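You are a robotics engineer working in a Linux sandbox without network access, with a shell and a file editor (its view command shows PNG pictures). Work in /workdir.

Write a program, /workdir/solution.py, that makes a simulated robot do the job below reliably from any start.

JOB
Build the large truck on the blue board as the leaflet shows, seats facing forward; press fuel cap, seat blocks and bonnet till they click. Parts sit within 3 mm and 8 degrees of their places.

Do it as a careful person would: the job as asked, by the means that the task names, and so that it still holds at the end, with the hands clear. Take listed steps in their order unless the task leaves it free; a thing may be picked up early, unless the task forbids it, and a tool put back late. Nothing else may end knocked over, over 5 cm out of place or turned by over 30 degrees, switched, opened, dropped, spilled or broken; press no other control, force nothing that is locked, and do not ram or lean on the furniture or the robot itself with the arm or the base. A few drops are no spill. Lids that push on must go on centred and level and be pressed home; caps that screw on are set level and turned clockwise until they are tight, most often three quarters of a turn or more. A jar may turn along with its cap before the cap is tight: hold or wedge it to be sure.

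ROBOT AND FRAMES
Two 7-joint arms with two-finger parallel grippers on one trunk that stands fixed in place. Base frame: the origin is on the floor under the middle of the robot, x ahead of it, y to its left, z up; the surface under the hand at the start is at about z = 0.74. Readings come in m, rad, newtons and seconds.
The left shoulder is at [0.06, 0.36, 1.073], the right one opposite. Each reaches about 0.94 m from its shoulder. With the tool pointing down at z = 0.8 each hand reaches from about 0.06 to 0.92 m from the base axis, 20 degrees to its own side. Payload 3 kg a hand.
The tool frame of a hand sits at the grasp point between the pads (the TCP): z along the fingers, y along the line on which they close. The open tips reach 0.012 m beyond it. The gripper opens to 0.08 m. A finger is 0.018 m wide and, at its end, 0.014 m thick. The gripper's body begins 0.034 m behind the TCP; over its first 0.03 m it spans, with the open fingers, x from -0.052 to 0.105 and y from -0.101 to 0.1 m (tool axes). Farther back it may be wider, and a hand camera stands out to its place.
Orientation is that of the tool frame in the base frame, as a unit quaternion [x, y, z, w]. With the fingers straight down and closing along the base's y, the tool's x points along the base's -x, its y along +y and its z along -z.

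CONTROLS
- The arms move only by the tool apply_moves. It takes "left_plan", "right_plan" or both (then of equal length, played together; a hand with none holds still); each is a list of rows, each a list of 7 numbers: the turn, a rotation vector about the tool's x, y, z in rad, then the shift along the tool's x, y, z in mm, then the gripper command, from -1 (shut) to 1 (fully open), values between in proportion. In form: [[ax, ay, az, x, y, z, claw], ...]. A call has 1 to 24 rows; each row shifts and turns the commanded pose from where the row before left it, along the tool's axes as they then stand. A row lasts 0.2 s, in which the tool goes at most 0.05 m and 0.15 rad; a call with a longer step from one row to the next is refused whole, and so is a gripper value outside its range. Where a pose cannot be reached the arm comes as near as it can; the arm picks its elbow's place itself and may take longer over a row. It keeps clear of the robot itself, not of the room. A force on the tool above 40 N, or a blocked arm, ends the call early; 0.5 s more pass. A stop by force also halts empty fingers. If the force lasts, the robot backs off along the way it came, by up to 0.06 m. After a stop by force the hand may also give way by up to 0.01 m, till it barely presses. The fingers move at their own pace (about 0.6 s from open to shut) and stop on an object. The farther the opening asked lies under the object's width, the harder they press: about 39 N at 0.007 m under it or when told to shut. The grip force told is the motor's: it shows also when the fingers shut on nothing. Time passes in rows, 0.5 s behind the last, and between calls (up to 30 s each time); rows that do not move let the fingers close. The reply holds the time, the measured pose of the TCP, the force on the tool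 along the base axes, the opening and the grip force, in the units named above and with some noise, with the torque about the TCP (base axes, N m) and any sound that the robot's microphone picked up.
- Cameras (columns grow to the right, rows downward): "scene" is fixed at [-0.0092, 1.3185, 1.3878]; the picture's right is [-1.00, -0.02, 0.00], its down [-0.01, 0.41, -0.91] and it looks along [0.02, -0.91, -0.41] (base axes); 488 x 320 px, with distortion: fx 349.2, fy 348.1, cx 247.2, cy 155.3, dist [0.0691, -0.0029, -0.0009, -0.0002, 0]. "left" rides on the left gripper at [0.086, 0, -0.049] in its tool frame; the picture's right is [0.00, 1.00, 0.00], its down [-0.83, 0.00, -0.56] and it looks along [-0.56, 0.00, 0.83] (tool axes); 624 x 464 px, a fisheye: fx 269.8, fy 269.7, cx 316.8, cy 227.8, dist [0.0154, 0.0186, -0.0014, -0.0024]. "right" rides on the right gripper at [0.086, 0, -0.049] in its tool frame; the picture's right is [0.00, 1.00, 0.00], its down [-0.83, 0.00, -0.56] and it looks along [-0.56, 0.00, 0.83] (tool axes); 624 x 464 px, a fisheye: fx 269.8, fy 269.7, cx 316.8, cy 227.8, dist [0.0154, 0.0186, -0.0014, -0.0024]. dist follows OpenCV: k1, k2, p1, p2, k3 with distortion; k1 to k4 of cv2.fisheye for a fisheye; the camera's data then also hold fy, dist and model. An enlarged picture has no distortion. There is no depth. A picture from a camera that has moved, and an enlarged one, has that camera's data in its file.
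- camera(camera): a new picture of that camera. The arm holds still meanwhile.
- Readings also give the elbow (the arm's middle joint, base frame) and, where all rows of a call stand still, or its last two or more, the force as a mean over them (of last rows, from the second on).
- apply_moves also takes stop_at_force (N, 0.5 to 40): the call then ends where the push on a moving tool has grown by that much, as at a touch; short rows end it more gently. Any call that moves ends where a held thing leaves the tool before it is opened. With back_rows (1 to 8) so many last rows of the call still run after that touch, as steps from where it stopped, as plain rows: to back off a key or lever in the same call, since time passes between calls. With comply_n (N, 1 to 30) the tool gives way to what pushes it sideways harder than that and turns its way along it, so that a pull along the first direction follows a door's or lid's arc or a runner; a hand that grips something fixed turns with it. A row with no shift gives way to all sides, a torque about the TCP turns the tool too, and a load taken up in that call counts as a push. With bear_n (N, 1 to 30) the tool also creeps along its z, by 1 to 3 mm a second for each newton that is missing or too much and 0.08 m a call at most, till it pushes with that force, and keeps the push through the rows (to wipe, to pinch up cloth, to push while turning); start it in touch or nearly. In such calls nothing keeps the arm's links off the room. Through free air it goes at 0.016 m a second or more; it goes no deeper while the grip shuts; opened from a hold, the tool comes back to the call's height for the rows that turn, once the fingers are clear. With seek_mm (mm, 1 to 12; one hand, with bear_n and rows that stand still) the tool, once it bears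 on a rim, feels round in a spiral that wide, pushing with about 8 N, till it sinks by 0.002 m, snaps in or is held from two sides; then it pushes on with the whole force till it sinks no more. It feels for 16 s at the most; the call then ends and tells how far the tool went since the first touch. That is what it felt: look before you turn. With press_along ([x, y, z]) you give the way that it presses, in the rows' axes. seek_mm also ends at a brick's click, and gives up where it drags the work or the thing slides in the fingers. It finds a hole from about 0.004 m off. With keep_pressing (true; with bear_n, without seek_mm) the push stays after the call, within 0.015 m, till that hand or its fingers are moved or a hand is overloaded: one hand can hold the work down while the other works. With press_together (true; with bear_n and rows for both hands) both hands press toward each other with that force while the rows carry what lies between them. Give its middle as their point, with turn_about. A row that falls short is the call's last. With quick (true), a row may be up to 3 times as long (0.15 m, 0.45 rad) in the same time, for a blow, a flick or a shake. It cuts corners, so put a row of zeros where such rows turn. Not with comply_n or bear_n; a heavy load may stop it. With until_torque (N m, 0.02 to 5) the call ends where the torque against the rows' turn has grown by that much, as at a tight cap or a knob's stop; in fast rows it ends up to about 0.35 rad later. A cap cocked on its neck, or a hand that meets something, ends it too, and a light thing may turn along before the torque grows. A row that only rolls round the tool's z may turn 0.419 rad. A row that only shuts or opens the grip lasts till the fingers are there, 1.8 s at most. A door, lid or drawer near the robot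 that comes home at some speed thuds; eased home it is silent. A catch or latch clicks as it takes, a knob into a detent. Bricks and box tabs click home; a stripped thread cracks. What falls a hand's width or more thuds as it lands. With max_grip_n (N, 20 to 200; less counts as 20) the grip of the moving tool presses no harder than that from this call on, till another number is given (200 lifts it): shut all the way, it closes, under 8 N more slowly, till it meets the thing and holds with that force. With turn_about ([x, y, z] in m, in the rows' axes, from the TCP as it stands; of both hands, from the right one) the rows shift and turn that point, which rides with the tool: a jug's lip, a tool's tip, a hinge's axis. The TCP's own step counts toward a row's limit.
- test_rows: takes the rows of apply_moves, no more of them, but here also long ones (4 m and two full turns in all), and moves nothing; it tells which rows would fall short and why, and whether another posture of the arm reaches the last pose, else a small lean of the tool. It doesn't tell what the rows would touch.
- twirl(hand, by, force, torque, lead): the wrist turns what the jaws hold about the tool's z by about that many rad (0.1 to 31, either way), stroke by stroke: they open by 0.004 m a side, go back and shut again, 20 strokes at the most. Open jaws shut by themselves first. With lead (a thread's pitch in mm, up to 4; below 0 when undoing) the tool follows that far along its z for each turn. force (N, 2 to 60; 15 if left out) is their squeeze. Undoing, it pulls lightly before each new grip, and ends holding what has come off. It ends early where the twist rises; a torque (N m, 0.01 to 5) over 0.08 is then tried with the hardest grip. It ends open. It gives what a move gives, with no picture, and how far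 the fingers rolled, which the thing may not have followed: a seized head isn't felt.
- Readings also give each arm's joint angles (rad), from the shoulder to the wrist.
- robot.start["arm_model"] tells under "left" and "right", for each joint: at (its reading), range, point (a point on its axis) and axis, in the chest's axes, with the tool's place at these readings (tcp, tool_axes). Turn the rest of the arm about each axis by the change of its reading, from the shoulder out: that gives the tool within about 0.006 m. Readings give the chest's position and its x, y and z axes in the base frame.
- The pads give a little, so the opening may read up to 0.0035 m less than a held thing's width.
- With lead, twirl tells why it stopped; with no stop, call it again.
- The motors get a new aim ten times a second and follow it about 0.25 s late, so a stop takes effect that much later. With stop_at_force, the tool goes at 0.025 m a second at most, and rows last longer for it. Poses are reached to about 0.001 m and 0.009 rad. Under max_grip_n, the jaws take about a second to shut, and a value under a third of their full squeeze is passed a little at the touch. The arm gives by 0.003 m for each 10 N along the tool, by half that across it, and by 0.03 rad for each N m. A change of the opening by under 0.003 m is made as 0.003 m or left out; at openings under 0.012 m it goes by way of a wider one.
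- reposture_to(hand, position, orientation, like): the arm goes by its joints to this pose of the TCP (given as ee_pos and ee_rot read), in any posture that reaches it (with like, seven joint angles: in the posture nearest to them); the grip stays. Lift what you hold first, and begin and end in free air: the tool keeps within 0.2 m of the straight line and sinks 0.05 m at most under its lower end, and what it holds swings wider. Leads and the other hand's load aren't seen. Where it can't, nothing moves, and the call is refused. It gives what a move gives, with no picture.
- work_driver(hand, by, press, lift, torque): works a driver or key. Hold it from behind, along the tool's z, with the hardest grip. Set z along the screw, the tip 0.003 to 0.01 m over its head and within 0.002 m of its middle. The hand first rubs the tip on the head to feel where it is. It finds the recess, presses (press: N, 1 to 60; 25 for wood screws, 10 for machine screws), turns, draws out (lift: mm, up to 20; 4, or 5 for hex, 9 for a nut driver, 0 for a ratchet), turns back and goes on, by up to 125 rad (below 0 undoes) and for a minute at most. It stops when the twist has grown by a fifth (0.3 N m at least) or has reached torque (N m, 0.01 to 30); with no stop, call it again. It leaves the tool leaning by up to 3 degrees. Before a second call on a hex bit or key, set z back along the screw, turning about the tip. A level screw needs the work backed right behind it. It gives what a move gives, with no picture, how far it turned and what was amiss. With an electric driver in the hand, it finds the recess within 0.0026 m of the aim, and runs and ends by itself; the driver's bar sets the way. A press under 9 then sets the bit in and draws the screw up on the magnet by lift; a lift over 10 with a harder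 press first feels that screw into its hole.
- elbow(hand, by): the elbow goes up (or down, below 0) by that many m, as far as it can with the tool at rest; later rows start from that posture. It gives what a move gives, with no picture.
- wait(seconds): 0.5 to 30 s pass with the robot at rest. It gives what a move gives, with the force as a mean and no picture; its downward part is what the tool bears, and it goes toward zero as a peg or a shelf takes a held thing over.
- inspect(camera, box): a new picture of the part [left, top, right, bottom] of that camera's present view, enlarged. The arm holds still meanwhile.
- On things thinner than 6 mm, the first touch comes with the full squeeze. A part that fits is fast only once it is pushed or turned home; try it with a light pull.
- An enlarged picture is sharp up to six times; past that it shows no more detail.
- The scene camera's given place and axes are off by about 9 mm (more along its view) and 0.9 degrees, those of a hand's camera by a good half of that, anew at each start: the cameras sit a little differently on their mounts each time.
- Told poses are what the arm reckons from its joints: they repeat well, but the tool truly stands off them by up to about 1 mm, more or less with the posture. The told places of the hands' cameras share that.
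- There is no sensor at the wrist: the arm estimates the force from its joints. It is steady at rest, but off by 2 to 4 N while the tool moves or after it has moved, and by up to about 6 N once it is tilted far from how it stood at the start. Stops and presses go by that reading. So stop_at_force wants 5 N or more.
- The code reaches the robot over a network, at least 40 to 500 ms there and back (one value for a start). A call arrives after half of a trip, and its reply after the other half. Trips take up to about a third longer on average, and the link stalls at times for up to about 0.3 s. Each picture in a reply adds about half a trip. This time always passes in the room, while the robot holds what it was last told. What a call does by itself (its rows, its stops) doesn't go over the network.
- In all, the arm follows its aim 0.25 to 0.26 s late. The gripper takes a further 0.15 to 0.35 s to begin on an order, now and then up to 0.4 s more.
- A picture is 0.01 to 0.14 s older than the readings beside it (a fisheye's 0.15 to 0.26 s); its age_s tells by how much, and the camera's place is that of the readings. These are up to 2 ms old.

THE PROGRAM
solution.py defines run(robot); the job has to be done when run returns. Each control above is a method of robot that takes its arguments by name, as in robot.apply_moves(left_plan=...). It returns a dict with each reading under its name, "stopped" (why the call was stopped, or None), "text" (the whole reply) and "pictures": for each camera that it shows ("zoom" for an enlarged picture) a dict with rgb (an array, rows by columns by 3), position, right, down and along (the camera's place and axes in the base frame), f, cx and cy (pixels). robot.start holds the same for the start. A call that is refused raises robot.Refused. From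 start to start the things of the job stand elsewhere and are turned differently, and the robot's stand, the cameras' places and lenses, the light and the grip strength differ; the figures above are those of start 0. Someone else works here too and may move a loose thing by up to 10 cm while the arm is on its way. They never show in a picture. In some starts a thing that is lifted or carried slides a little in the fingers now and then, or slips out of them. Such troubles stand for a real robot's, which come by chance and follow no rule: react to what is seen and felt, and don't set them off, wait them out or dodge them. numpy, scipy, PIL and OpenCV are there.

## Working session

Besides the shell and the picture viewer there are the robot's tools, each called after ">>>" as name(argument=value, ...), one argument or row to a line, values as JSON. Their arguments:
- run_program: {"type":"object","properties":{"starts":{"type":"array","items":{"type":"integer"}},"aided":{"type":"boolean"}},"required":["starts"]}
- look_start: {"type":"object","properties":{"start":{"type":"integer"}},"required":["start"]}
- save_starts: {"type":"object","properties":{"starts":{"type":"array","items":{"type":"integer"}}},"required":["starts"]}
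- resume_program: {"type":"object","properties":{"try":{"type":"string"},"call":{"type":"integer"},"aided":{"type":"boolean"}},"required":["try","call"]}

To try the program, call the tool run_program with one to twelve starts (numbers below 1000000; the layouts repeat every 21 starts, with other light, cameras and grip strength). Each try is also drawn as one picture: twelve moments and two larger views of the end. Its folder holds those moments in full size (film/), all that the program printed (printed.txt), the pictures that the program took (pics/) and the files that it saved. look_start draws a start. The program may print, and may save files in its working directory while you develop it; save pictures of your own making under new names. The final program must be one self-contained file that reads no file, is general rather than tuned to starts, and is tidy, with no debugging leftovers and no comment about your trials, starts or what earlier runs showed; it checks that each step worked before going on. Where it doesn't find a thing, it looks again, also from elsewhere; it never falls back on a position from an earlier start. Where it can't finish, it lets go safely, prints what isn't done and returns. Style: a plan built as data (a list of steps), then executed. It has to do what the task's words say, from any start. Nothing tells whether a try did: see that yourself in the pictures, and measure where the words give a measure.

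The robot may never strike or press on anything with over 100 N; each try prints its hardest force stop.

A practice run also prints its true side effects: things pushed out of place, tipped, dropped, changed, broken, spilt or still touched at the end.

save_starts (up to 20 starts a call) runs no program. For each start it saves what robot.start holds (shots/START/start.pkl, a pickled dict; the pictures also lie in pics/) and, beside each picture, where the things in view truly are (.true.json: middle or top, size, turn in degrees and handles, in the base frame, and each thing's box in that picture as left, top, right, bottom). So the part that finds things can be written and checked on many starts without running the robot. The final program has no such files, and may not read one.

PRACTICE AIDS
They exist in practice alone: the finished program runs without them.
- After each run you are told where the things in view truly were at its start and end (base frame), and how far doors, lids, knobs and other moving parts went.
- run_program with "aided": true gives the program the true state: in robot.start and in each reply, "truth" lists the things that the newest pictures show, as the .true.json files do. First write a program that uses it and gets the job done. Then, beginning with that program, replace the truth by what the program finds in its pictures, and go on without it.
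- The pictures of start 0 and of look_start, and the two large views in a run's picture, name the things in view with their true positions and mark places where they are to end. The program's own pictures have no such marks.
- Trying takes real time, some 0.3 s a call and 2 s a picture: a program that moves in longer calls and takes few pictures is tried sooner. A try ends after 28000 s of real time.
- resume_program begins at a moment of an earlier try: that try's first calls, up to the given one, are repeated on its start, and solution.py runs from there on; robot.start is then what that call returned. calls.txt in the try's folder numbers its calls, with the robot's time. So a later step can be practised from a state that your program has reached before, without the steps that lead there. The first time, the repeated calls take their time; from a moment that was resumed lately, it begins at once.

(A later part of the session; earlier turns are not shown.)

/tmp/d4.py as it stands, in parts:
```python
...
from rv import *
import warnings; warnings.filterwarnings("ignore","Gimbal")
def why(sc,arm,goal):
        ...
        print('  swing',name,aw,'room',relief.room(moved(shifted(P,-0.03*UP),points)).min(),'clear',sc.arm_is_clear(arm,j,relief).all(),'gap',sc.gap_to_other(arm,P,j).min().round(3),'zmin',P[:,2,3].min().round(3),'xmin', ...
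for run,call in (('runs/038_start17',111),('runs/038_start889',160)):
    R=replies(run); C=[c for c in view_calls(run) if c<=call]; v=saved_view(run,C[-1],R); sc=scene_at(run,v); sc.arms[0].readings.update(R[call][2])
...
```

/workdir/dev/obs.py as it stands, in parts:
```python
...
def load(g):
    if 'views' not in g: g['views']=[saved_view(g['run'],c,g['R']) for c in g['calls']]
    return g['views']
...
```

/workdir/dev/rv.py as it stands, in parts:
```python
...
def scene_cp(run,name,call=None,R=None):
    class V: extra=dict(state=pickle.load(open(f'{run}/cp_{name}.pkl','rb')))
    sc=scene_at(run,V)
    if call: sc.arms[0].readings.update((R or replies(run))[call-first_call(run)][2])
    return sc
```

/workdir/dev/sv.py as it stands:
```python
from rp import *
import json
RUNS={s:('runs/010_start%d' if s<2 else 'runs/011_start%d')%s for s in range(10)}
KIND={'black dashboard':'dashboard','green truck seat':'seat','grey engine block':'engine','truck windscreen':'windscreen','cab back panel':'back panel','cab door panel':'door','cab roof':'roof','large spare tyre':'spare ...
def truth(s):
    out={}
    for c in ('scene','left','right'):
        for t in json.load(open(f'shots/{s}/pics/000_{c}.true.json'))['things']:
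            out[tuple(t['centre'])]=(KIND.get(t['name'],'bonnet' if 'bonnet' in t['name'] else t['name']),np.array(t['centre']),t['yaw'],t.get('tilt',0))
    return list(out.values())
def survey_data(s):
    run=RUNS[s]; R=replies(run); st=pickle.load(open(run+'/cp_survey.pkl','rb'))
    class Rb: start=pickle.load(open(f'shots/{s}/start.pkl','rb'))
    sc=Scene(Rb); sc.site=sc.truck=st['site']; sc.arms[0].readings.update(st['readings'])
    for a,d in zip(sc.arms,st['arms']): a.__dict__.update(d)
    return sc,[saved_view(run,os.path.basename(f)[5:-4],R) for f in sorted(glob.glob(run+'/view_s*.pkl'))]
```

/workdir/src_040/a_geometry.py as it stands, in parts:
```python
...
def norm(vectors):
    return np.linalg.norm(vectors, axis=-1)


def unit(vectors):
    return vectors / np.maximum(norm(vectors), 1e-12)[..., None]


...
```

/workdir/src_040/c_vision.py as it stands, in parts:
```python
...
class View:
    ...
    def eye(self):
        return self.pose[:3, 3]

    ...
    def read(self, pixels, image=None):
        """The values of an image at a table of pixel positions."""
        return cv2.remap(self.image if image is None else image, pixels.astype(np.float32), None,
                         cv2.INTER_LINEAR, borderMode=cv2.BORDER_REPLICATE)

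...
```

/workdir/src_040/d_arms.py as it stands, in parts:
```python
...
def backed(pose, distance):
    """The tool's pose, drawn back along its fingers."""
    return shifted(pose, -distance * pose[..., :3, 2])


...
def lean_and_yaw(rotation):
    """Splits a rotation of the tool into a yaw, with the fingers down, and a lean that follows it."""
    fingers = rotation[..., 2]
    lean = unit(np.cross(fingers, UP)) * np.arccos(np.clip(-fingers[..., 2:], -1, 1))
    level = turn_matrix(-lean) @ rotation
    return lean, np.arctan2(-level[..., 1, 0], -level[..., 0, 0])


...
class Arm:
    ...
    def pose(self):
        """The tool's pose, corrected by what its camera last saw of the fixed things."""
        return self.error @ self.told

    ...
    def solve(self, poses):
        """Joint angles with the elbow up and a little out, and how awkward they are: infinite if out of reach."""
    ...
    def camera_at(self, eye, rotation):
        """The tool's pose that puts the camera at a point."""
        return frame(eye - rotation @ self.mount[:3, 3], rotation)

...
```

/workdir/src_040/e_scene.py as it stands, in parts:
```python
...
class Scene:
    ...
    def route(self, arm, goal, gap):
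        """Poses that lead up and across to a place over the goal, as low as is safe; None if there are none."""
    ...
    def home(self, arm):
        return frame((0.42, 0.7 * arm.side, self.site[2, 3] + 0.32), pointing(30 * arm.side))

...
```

View /workdir/runs/040_start2308/film.png

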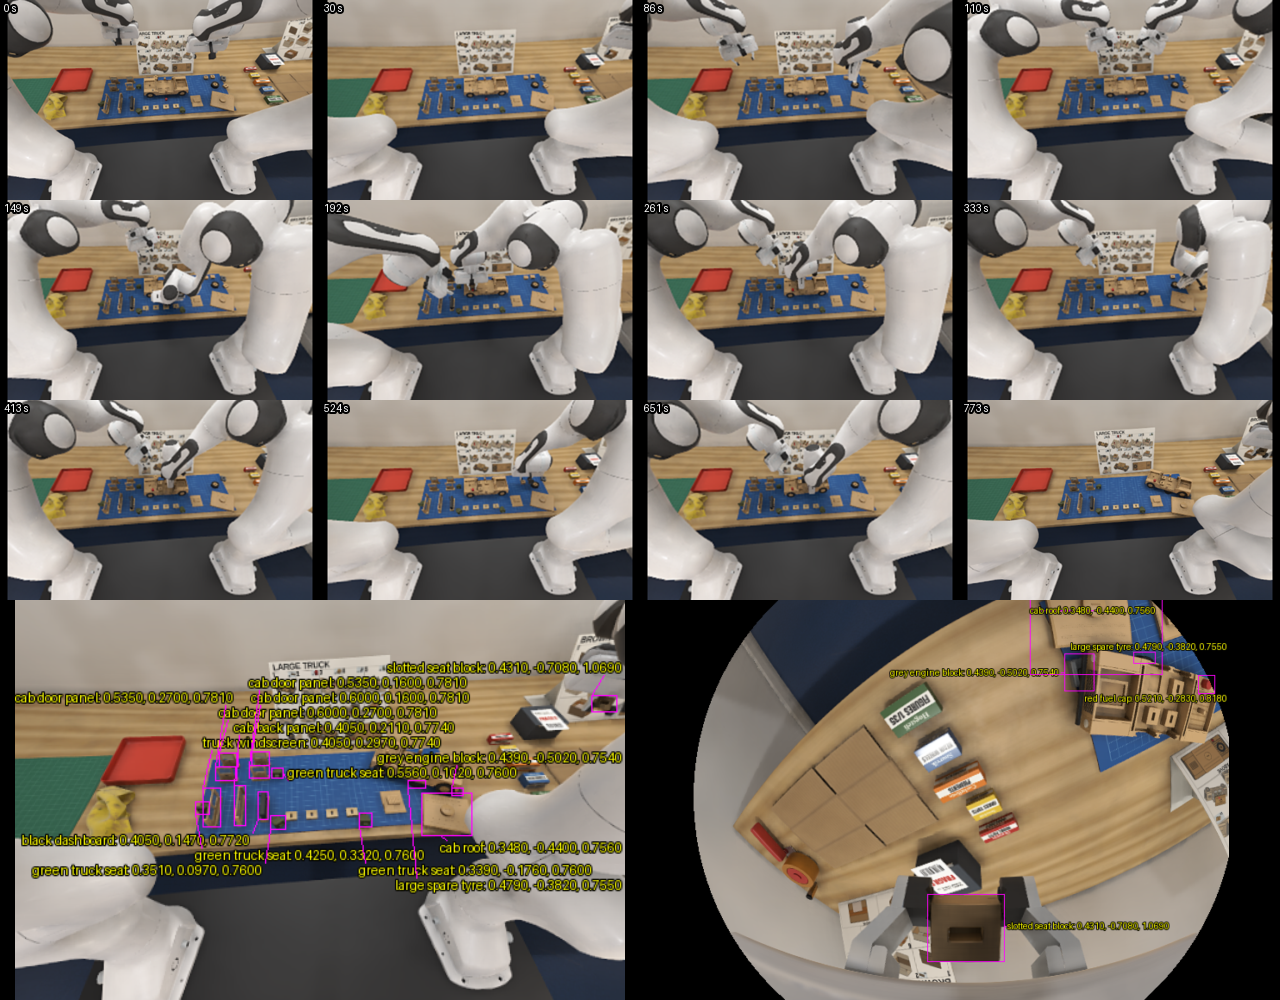

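View /workdir/runs/040_start2123/film.png

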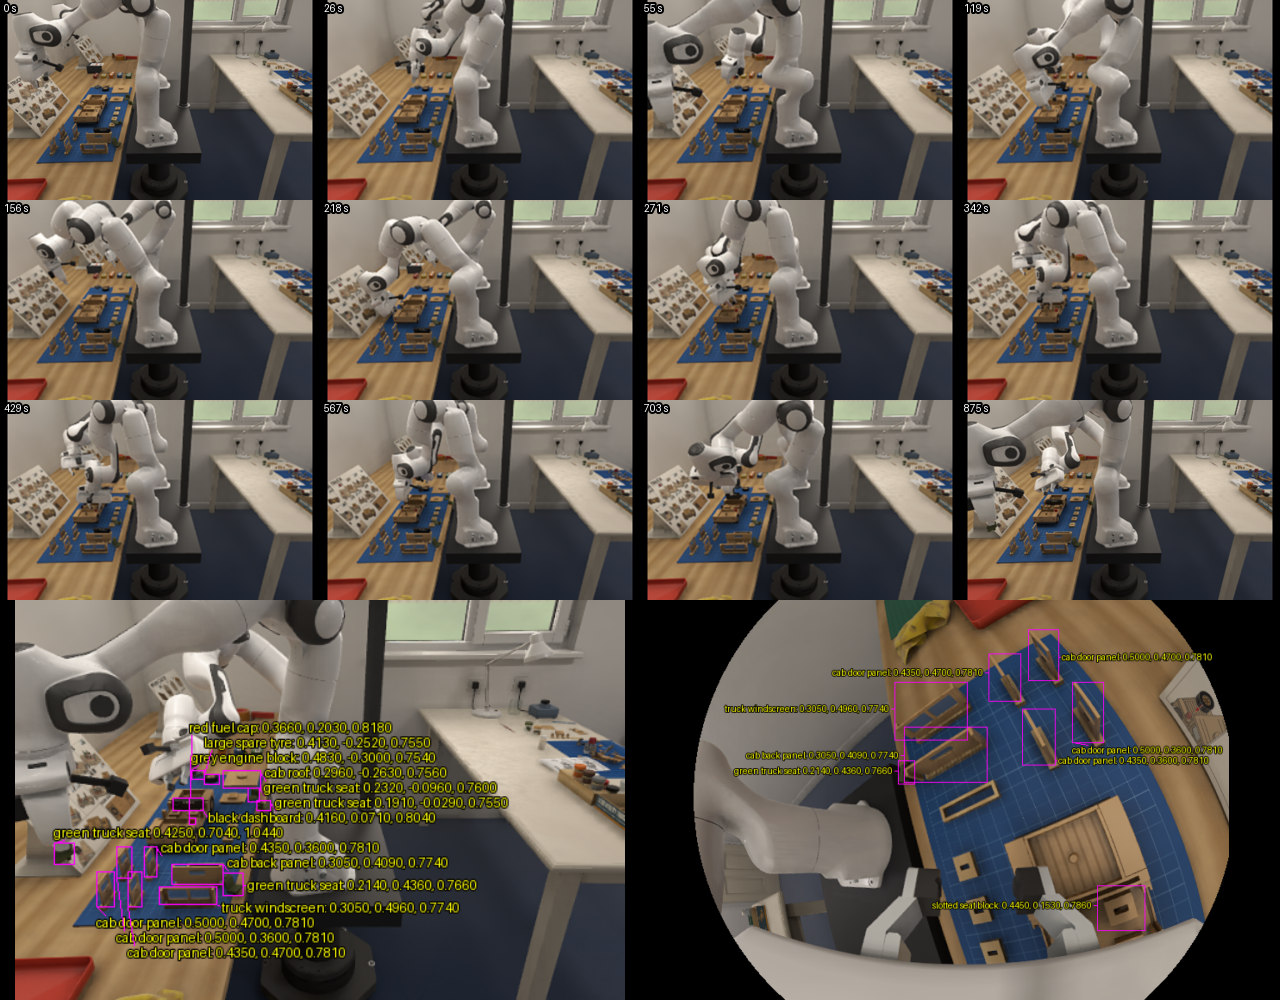

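```bash
cd /workdir; dmesg 2>/dev/null | grep -i "killed process\|out of memory" | tail -6 | cut -c1-220; ls -l --time-style=full-iso runs/040_start*/film.png runs/040_start*/printed.txt | awk '{print $7,$9}' | cut -c1-8,19-; ls runs/040_start2123/pics | tail -30 | tr '\n' ' '; tail -60 runs/040_start2123/calls.txt | tr '\n' ';'; echo; cat runs/040_start2123/pics/$(ls runs/040_start2123/pics | grep json | tail -1); cat dev/t_find.py | head -30; cat dev/rp.py | head -40
```

```text
00:00:00 runs/040_start2107/film.png
09:55:34 runs/040_start2107/printed.txt
00:00:00 runs/040_start2123/film.png
09:35:29 runs/040_start2123/printed.txt
00:00:00 runs/040_start2148/film.png
09:56:20 runs/040_start2148/printed.txt
00:00:00 runs/040_start2174/film.png
09:58:43 runs/040_start2174/printed.txt
00:00:00 runs/040_start2197/film.png
09:05:58 runs/040_start2197/printed.txt
00:00:00 runs/040_start2219/film.png
09:06:13 runs/040_start2219/printed.txt
00:00:00 runs/040_start2241/film.png
09:05:59 runs/040_start2241/printed.txt
00:00:00 runs/040_start2264/film.png
09:50:44 runs/040_start2264/printed.txt
00:00:00 runs/040_start2286/film.png
09:59:32 runs/040_start2286/printed.txt
00:00:00 runs/040_start2308/film.png
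09:34:16 runs/040_start2308/printed.txt
00:00:00 runs/040_start2319/film.png
09:05:45 runs/040_start2319/printed.txt
00:00:00 runs/040_start2352/film.png
10:00:54 runs/040_start2352/printed.txt
268_zoom.json 268_zoom.png 275_zoom.json 275_zoom.png 285_zoom.json 285_zoom.png 286_zoom.json 286_zoom.png 288_zoom.json 288_zoom.png 289_zoom.json 289_zoom.png 291_zoom.json 291_zoom.png 292_zoom.json 292_zoom.png 297_zoom.json 297_zoom.png 298_zoom.json 298_zoom.png 303_zoom.json 303_zoom.png 305_zoom.json 305_zoom.png 314_zoom.json 314_zoom.png 322_zoom.json 322_zoom.png 323_zoom.json 323_zoom.png 227 651.4 s apply_moves;228 652.2 s inspect;229 660.8 s apply_moves;230 666.5 s apply_moves;231 672.6 s apply_moves;232 674.6 s apply_moves;233 676.5 s apply_moves;234 677.1 s inspect;235 680.5 s apply_moves;236 682.7 s apply_moves;237 687.1 s apply_moves;238 691.5 s apply_moves;239 693.3 s apply_moves;240 694.5 s apply_moves;241 700.5 s apply_moves;242 703.0 s elbow;243 703.8 s inspect;244 706.0 s inspect;245 708.4 s apply_moves;246 709.1 s inspect;247 710.7 s inspect;248 715.0 s apply_moves;249 715.6 s inspect;250 717.2 s inspect;251 721.3 s apply_moves;252 723.1 s apply_moves;253 724.9 s apply_moves;254 726.6 s apply_moves;255 727.2 s inspect;256 729.1 s inspect;257 752.9 s apply_moves;258 754.9 s apply_moves;259 760.4 s apply_moves;260 761.1 s inspect;261 767.9 s apply_moves;262 768.8 s inspect;263 776.9 s apply_moves;264 783.1 s apply_moves;265 785.0 s apply_moves;266 791.5 s apply_moves;267 793.4 s apply_moves;268 795.5 s apply_moves;269 796.9 s apply_moves;270 797.7 s inspect;271 801.6 s apply_moves;272 803.8 s apply_moves;273 807.8 s apply_moves;274 809.7 s apply_moves;275 814.3 s apply_moves;276 820.6 s apply_moves;277 823.1 s apply_moves;278 823.8 s inspect;279 824.9 s inspect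;280 828.9 s apply_moves;281 831.1 s apply_moves;282 833.1 s apply_moves;283 835.1 s apply_moves;284 836.8 s apply_moves;285 839.1 s apply_moves;286 874.8 s apply_moves;
{"position": [0.4413, 0.4511, 0.91], "right": [0.8152, -0.2903, -0.5012], "down": [0.3969, -0.3502, 0.8484], "along": [-0.4218, -0.8906, -0.1703], "f": 594.5, "cx": 317.2, "cy": 244.5, "age_s": 0.253}from sv import *
for s in map(int,sys.argv[1:]):
    sc,V=survey_data(s); T=truth(s); t0=time.time(); import lib; lib.log=lambda *a:None; sc.leaflet=find_leaflet(sc,V); line=''
    c=moved(sc.site,np.array([[-.54,-.24,0],[.54,.26,0]]))[:,:2]; area=(c.min(0),c.max(0)); S=[]
    lib.log=lambda *a:S.append(a[3]); identify(sc,V,area,False)
    for p,f in zip(sc.parts,S):
        d=min([norm(q[1]-p.centre) for q in T if q[0]==p.kind]+[9]) if p.pose is not None else 9
        line+='%s%02d/%s '%(p.kind.split()[-1][:3],f*100,'%.0f'%(d*1e3) if d<.02 else '?')
    print(s,line,round(time.time()-t0))
    pickle.dump(([(p.kind,p.pose) for p in sc.parts],sc.leaflet),open('/workdir/dev/found%d.pkl'%s,'wb'))
from lib import *
def replies(run):
    out=[]; f=open(run+'/replies.pkl','rb')
    while True:
        try: out.append(pickle.load(f))
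        except EOFError: break
    return [o for o in out if 'refused' not in o[2]]
def picture(r):
    p=list(r['pictures'].values())[0]; return dict(p,rgb=cv2.imdecode(p['rgb'],1))
NAMED=dict(SHAPES,TRUCK=TRUCK,STANDS=STANDS,BOARD=BOARD,PALM=PALM,FINGER=FINGER,LEAFLET=LEAFLET,PALM_FRONT=PALM_FRONT)
def saved_view(run,name,R=None):
    d=pickle.load(open(f'{run}/view_{name}.pkl','rb')); R=R or replies(run); off=first_call(run)
    p=picture(R[d['call']-off][2]); v=View(p,d['pose'],d['white']); v.rgb=p['rgb']; v.blockers=[(NAMED[n],q) for n,q in d['blockers']]; v.name=name; v.extra=d
    if d.get('state'): draw_edges(v.fixed_edges,v,[(TRUCK,d['state'].get('truck',d['state']['site'])),(STANDS,d['state']['site'])],1)
    return v
def first_call(run):
    return int(open(run+'/first.txt').read()) if os.path.exists(run+'/first.txt') else 0
def rep(p): return np.r_[p[:3,3]*1e3,Rotation.from_matrix(p[:3,:3]).as_euler('ZYX',degrees=True)]
if __name__=='__main__':
    R=replies(sys.argv[1]); off=first_call(sys.argv[1]); a,b=(int(sys.argv[2]),int(sys.argv[3])) if len(sys.argv)>2 else (off,off+len(R))
    for i in range(max(a-off,0),min(b-off+1,len(R))):
        n,kw,r=R[i]; h=next((k[:-5] for k in kw if k.endswith('_plan')),kw.get('hand',kw.get('camera')))
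        s='%d %s %s'%(i+off,n[:7],(h or '-')[0])
        if h and h+'_ee_pos' in r:
            T=frame(r[h+'_ee_pos'],Rotation.from_quat(r[h+'_ee_rot']).as_matrix()); le,ya=lean_and_yaw(T[:3,:3])
            s+=' t%.1f n%d p%s lean%.1f yaw%.1f F%s o%.1f'%(r['t'],len(kw.get(h+'_plan',[])),np.round(T[:3,3]*1e3,1),np.degrees(norm(le)),np.degrees(ya),np.round(r[h+'_force'],0),r[h+'_opening']*1e3)
            if '-j' in sys.argv: s+=' q%s'%np.array(r[h+'_joint angles'])
            s+=' '+' '.join('%s=%s'%(k,np.round(v,1)) for k,v in kw.items() if not k.endswith('_plan') and k!='hand')
            keys=set(r)-{'stopped','text','t','chest position','chest axes','head pan, tilt','pictures'}
            s+=' '.join(' %s:%s'%(k,r[k]) for k in keys if not k.startswith(('left_','right_')))
            if r['stopped']: s+=' STOP '+str(r['stopped'])[:110]
            if '-t' in sys.argv: s+='\n   '+' | '.join(l for l in r['text'].splitlines() if not l.startswith(('left_','right_','chest','head','t:')))
        elif n=='test_rows': s+=' '+r['text'][:200].replace('\n',' ')
        print(s)
```

```bash
cd /workdir; sed -n '1,110p' src/c_vision.py; ls runs/040_start2308/pics | grep png | tail -50 | tr '\n' ' '; sed -n '200,314p' runs/040_start2308/calls.txt | awk '{printf "%s:%s:%s ", $1,$2,substr($4,1,3)}'
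```

```text
# ---------------------------------------------------------------- pictures and model fitting

# Colours as (red - green, blue - green) of the logarithms, relative to the truck's wood, and their spreads.
COLOURS = {"wood": ((0.04, -0.05), (0.12, 0.24)), "green": ((-0.22, -0.03), (0.09, 0.17)),
           "grey": ((-0.17, 0.29), (0.11, 0.14)), "red": ((0.7, 0.25), (0.38, 0.3))}
FAIR_FIT = 0.2


class View:
    """An enlarged picture, with the pose of the camera that took it."""

    def __init__(self, picture, pose, white=0.0):
        self.pose = pose
        self.focal = picture["f"]
        self.middle = np.array([picture["cx"], picture["cy"]])
        self.size = np.array(picture["rgb"].shape[1::-1])
        self.image = cv2.GaussianBlur(np.log(picture["rgb"].astype(np.float32) + 10), (0, 0), 0.9)
        self.white, self.likenesses = white, {}
        self.noise = max(0.004, 3 * float(np.median(norm(self.image[:, 2:] - self.image[:, :-2]))) / 2)
        self.blockers, self.fixed_edges = [], np.zeros(self.size[::-1], np.float32)

    @property
    def eye(self):
        return self.pose[:3, 3]

    def likeness(self, colour):
        """An image that tells, from 0 to 1, how well each pixel fits a colour."""
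        if colour not in self.likenesses:
            balanced = cv2.GaussianBlur(self.image, (0, 0), 0.7) - self.white
            middle, spread = np.float32(COLOURS[colour])
            away = (balanced[..., ::2] - balanced[..., 1:2] - middle) / spread
            away[(self.image[..., ::2] > 5.55) & (away < 0)] = 0
            self.likenesses[colour] = 1 / (1 + (away ** 2).sum(-1) ** 3)
        return self.likenesses[colour]

    def project(self, points):
        """Pixel positions and depths."""
        local = (points - self.eye) @ self.pose[:3, :3]
        depth = np.maximum(local[..., 2], 1e-3)
        return self.middle + self.focal * local[..., :2] / depth[..., None], depth

    def rays(self, pixels):
        flat = (pixels - self.middle) / self.focal
        return unit(np.concatenate([flat, np.ones_like(flat[..., :1])], -1) @ self.pose[:3, :3].T)

    def holds(self, pixels, border=4):
        return ((pixels > border) & (pixels < self.size - 1 - border)).all(-1)

    def read(self, pixels, image=None):
        """The values of an image at a table of pixel positions."""
        return cv2.remap(self.image if image is None else image, pixels.astype(np.float32), None,
                         cv2.INTER_LINEAR, borderMode=cv2.BORDER_REPLICATE)

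    def sees(self, points, obstacles, margin=0.4 * MM):
        """Which points are in the picture and are not behind any of the (shape, pose) pairs."""
        seen = self.holds(self.project(points)[0])
        for shape, pose in [*obstacles, *self.blockers]:
            if seen.any():
                back = inverse(pose)
                near = moved(back, points[seen] + 1.5 * MM * unit(self.eye - points[seen]))
                seen[seen] = ~shape.hides(near, moved(back, self.eye), margin)
        return seen


def visible_edges(view, shape, pose, obstacles):
    """The numbers of the edge samples of a shape that show in a view."""
    index = shape.edges_facing(moved(inverse(pose), view.eye), view.holds(view.project(moved(pose, shape.points))[0]))
    return index[view.sees(moved(pose, shape.points[index]), obstacles)]


def draw_edges(image, view, things, value):
    """Draws over the edges of (shape, pose) pairs in an image of a view, of any scale."""
    for shape, pose in things:
        index = visible_edges(view, shape, pose, [])
        reach = shape.tangents[index] * (6 if shape is BOARD else 1.5) * MM
        ends = np.stack([view.project(moved(pose, shape.points[index] + side * reach))[0] for side in SIDES], 1)
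        cv2.polylines(image, list((ends * len(image) / view.size[1]).round().astype(np.int32)), False, value, 3)


class Matches:
    """Candidate picture edges across the projected model edges, for one view."""

    def __init__(self, view, points, tangents, reach, colour=None, lines=False):
        self.view = view
        self.pixels, depth = view.project(points)
        along = unit(view.project(points + MM * tangents)[0] - self.pixels)
        self.normals = along[:, ::-1] * [-1, 1]
        self.scale = view.focal / depth
        half = int(np.ceil(max(2.0, reach * np.median(self.scale)))) + 3
        steps = np.arange(-half, half + 1.0)
        across = self.pixels[:, None] + self.normals[:, None] * steps[:, None]
        before, middle, after = (view.read(across + k * along[:, None]) for k in (-1.5, 0, 1.5))
        profile = (before + middle + after) / 3
        if lines:
            red = profile[..., 0]
            strength = (red[:, 2:-2] - np.maximum(red[:, :-4], red[:, 4:])) / 2
            strength = np.pad(strength * (profile[..., 2] > red + 0.1).all(1, keepdims=True), ((0, 0), (1, 1)))
        else:
            strength = norm(profile[:, 2:] - profile[:, :-2]) / 2 - norm(after - before)[:, 1:-1] / 3
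        low, peak, high = strength[:, :-2], strength[:, 1:-1], strength[:, 2:]
        is_peak = (peak > low) & (peak >= high) & (peak > 0.7 * view.noise)
        self.offsets = steps[2:-2] + np.where(is_peak, 0.5 * (high - low) / np.maximum(2 * peak - low - high, 1e-9), 0)
        self.support = np.where(is_peak, np.abs(peak) / (np.abs(peak) + 2 * view.noise), 0)
        if colour:
            beside = [view.read(across[:, 2:-2] + k * self.normals[:, None], view.likeness(colour)) for k in (-3, 3)]
            self.support *= 0.2 + 0.8 * np.maximum(*beside)

    def choose(self, points, width):
102_zoom.png 111_zoom.png 113_zoom.png 117_zoom.png 126_zoom.png 127_zoom.png 129_zoom.png 130_zoom.png 143_zoom.png 145_zoom.png 150_zoom.png 152_zoom.png 154_zoom.png 157_zoom.png 159_zoom.png 162_zoom.png 164_zoom.png 167_zoom.png 176_zoom.png 177_zoom.png 180_zoom.png 181_zoom.png 191_zoom.png 195_zoom.png 200_zoom.png 208_zoom.png 209_zoom.png 212_zoom.png 213_zoom.png 227_zoom.png 229_zoom.png 236_zoom.png 250_zoom.png 252_zoom.png 256_zoom.png 265_zoom.png 266_zoom.png 269_zoom.png 270_zoom.png 277_zoom.png 278_zoom.png 292_zoom.png 295_zoom.png 300_zoom.png 309_zoom.png 310_zoom.png 313_zoom.png 314_zoom.png 317_zoom.png 318_zoom.png 200:480.5:app 201:480.8:ins 202:483.6:app 203:486.2:app 204:490.6:app 205:497.7:app 206:498.6:app 207:500.7:app 208:501.9:app 209:504.5:app 210:505.9:app 211:507.5:app 212:508.9:app 213:511.4:app 214:511.7:ins 215:517.1:app 216:517.6:ins 217:520.4:app 218:524.3:app 219:524.8:ins 220:527.5:app 221:529.1:app 222:532.1:app 223:536.5:app 224:538.1:app 225:540.2:app 226:547.9:app 227:549.7:app 228:550.0:ins 229:551.1:ins 230:553.5:app 231:553.8:ins 232:555.0:ins 233:559.7:app 234:562.6:app 235:567.8:app 236:569.3:app 237:570.7:app 238:572.0:app 239:572.3:ins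 240:576.3:ins 241:578.0:app 242:583.0:app 243:589.4:app 244:590.3:app 245:593.4:app 246:594.9:app 247:596.7:app 248:599.2:app 249:602.0:app 250:605.5:app 251:606.9:app 252:610.0:app 253:610.3:ins 254:614.9:app 255:615.2:ins 256:619.2:app 257:620.7:app 258:622.3:app 259:623.3:app 260:623.6:ins 261:627.1:app 262:629.0:app 263:633.4:app 264:635.4:app 265:637.2:app 266:639.2:app 267:645.7:app 268:646.7:app 269:647.0:ins 270:651.2:ins 271:657.0:app 272:657.3:ins 273:659.9:ins 274:667.5:app 275:668.9:app 276:669.1:ins 277:671.6:ins 278:681.7:app 279:685.4:app 280:689.2:app 281:692.1:app 282:693.3:app 283:696.0:app 284:697.7:app 285:699.0:app 286:703.2:app 287:705.0:app 288:706.5:app 289:710.5:app 290:712.3:app 291:713.5:app 292:716.5:app 293:718.2:app 294:722.2:app 295:723.8:app 296:729.3:app 297:731.0:app 298:732.2:app 299:733.5:app 300:737.5:app 301:739.3:app 302:743.0:app 303:744.9:app 304:746.1:app 305:747.3:app 306:751.5:app 307:753.1:app 308:754.4:app 309:757.9:app 310:759.6:app 311:760.9:app 312:766.9:app 313:767.9:app 314:773.5:app 
```

View /tmp/a.png

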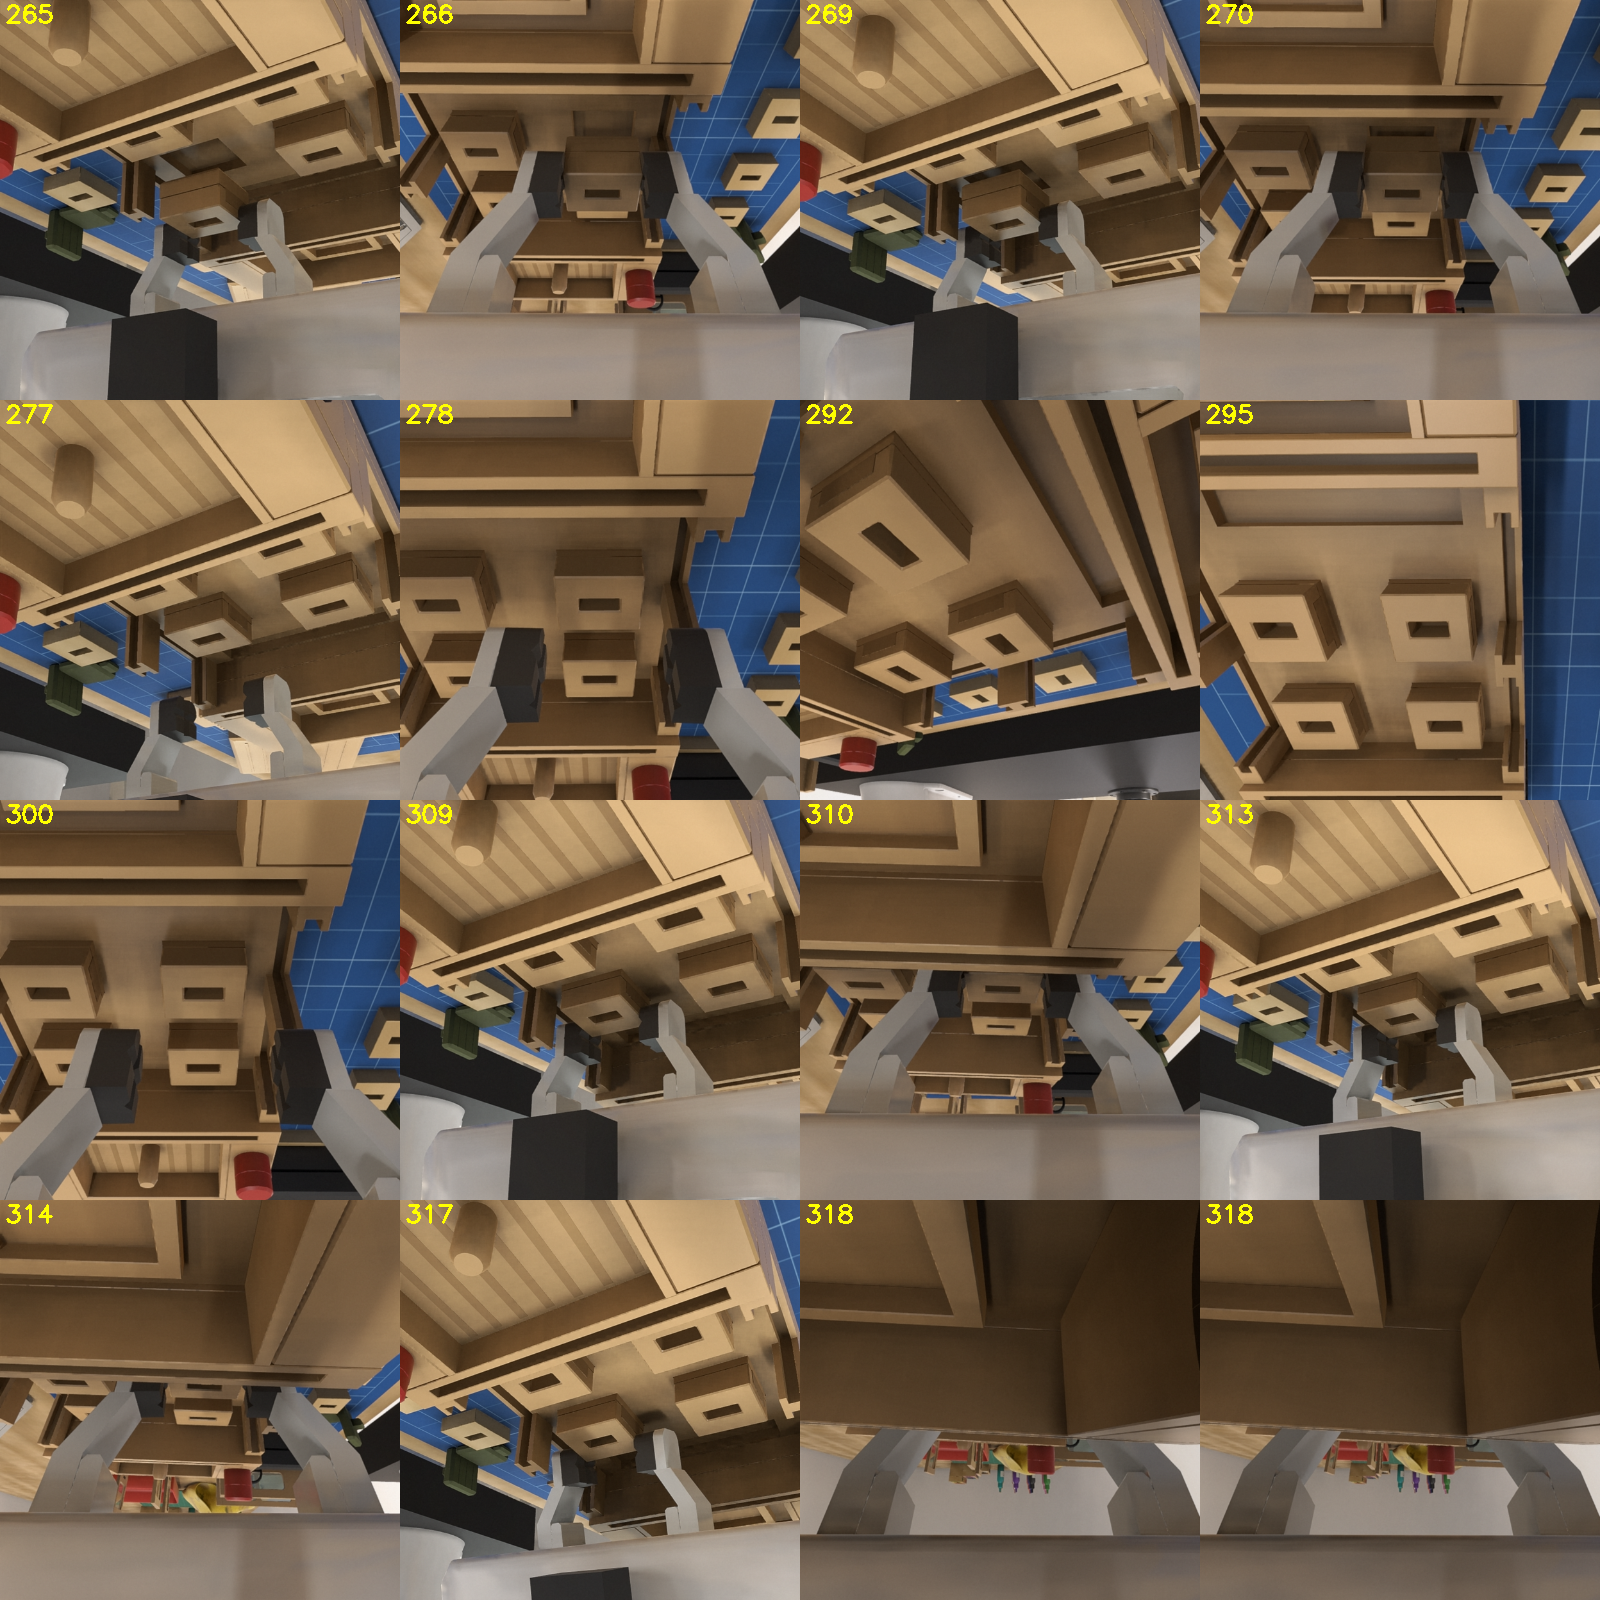

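```bash
cd /workdir; export OMP_NUM_THREADS=1 OPENBLAS_NUM_THREADS=1; grep -l "did not click" runs/*/printed.txt; grep -hE -A7 "CHECK (seat block|fuel cap|bonnet)" runs/0[23]*/log.txt | grep -E "CHECK (seat block|fuel cap|bonnet)|heard|Trouble" | cut -c1-130 | tail -40; grep -oh "heard: [a-z ,]*" runs/0[23]*/log.txt | sort | uniq -c; grep -h "] height" -A3 runs/039_start3/log.txt | head -0
cat > /tmp/d8.py <<'E'
import sys,json; sys.path.insert(0,'/workdir/dev')
from rv import *
import warnings; warnings.filterwarnings("ignore","Gimbal")
run=sorted(d for d in glob.glob('runs/*_start2') if os.path.exists(d+'/cp_s0.pkl'))[-1]; sc=scene_cp(run,'s0'); print(run)
j=json.load(open('runs/040_start2123/pics/322_zoom.json')); y=unit(np.array(j['right'])); a=unit(np.array(j['along']))
Rm=Rotation.align_vectors([y,a],[(0,1,0),unit(np.array([-0.086,0,0.056]))])[0].as_matrix()
L,arm=sc.arms; pose=backed(arm.camera_at(np.array(j['position']),Rm),0.095)
def put(arm,pose):
    h=arm.hand; arm.error=np.eye(4); arm.load=None; q,aw=arm.solve(pose[None]); arm.readings.update({h+'_ee_pos':pose[:3,3],h+'_ee_rot':Rotation.from_matrix(pose[:3,:3]).as_quat(),h+'_joint angles':q[0]}); return q,aw
put(L,sc.home(L)); print(put(arm,pose), np.degrees(norm(lean_and_yaw(Rm)[0])), np.degrees(lean_and_yaw(Rm)[1]), 'base',L.pivots[0])
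if __name__=='__main__':
    exec(open('/tmp/d4.py').read().split('for run,call')[0].split('"Gimbal")')[1]); why(sc,arm,sc.home(arm)); print(sc.route(arm,sc.home(arm),0) is not None, sc.home(arm)[:3,3])
E
python3 /tmp/d8.py
```

```text
runs/024_start5/printed.txt
runs/035_start121/printed.txt
runs/035_start424/printed.txt
runs/040_start2308/printed.txt
[207 562s] CHECK seat block 0.63 0.63 232 [ -0.09   0.18   1.38   6.06   2.1  -10.71]
[215 585s]   reply left [-1.3  0.6  3.4] ['heard: snap', "stopped in row 15 (left hand): the force on the tool changed by as much 
[219 567s] CHECK seat block 0.22 0.28 260 [ -0.69  -1.76   1.17 -70.37 -12.11  -0.82]
[229 595s] Trouble the seat block did not click 
[312 780s] CHECK seat block 0.35 0.36 264 [ 0.12 -0.23 -0.02 18.67 -1.05 -2.17]
[323 813s] Trouble the seat block did not click 
[381 944s] CHECK seat block 0.36 0.36 264 [ 0.03 -0.63 -0.03 19.01 -0.04 -2.01]
[393 979s] Trouble the seat block did not click 
[140 329s] CHECK seat block 0.47 0.51 216 [-0.48  0.19  1.21 -0.41  8.6  -1.23]
[148 352s]   reply left [-2.2 -0.4  2.5] ['heard: snap', "stopped in row 16 (left hand): the force on the tool changed by as much 
[179 415s] CHECK seat block 0.62 0.62 274 [-0.01  0.3   1.28  3.98  0.29  6.45]
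[186 434s]   reply left [ 0.1 -2.1  4.3] ['heard: snap', "stopped in row 19 (left hand): the force on the tool changed by as much 
[282 734s] CHECK seat block 0.63 0.66 176 [-0.03 -0.09  1.3  -6.1   3.99  4.81]
[292 765s]   reply left [0.4 2.  2.4] ['heard: snap', "stopped in row 15 (left hand): the force on the tool changed by as much as 
[169 420s] CHECK seat block 0.62 0.64 252 [-0.15 -0.01  1.28  8.25 -1.28 -8.6 ]
[178 450s]   reply right [-0.3 -2.   1.2] ['heard: snap', "stopped in row 16 (right hand): the force on the tool changed by as muc
[212 458s] CHECK seat block 0.62 0.63 246 [ 0.16  0.21  0.56 -0.28 -1.32 -2.29]
[213 461s] Trouble the left hand has no clear way 
[135 355s] CHECK fuel cap 0.48 0.5 132 [-0.17  0.07  1.39 -1.14 -0.11 -0.03]
[142 374s]   reply left [-0.3  0.   3.6] ['heard: snap', "stopped in row 16 (left hand): the force on the tool changed by as much 
[287 693s] CHECK seat block 0.58 0.56 274 [0.01 0.18 1.14 1.38 0.27 0.43]
[297 726s]   reply right [ 1.3 -1.   2.4] ['heard: snap', 'stops so far: 1, the hardest at 54 N', "stopped in row 16 (right hand):
[200 563s] CHECK seat block 0.6 0.59 218 [-0.19 -0.15  1.04  2.56 -0.19  2.28]
[211 598s]   reply left [0.2 2.9 4.3] ['heard: snap', "stopped in row 15 (left hand): the force on the tool changed by as much as 
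[274 755s] CHECK seat block 0.66 0.66 278 [-0.3  -0.26  1.06  1.5   1.36  1.56]
[281 776s]   reply left [0.4 3.6 3.4] ['heard: snap', "stopped in row 15 (left hand): the force on the tool changed by as much as 
      1 heard: pop
    167 heard: snap
     10 heard: thud
      1 heard: thud, thud
runs/023_start2
(array([[ 0.2 ,  1.02,  0.86,  2.14, -0.37, -0.52, -3.21]]), array([inf])) 70.99317214025538 -130.11693693486794 base [0.06 0.36 1.07]
right at [ 374.  251.  917.   19.  -54. -123.] gap now [0.29] q [ 0.2   1.02  0.86  2.14 -0.37 -0.52 -3.21] usual (array([[ 0.2 ,  1.02,  0.86,  2.14, -0.37, -0.52, -3.21]]), array([inf]))
  lift 0 room 20 llllluuuuuuu................................ gap [288 300 311 345 385 427 452 478 499 513 516 508 491 479 472 473 480 493 512 534 559 587]
  lift 0.1 room 20 llluuuuuuuuuu.................................. gap [279 273 270 283 321 358 390 422 455 483 502 509 502 486 470 461 459 465 477 495 518 544 572 587]
  lift 0.2 room 20 llluuuuuuuuuuu...................................... gap [278 270 246 211 239 264 295 332 373 419 462 487 497 494 479 459 446 441 443 452 468 489 514 542 572 581]
  lift 0.3 room 20 llluuuuuuuuuuuuu............................................ gap [279 271 250 216 187 163 191 223 258 299 344 392 441 476 487 480 463 445 435 431 436 446 462 483 508 536 566 565 570 580]
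  swing here inf room 0 clear True gap 0.28 zmin 0.882 xmin 0.35
  swing home 0.0011071313787370382 room 0 clear True gap 0.28 zmin 0.881 xmin 0.35
False [ 0.42 -0.7   1.07]
```

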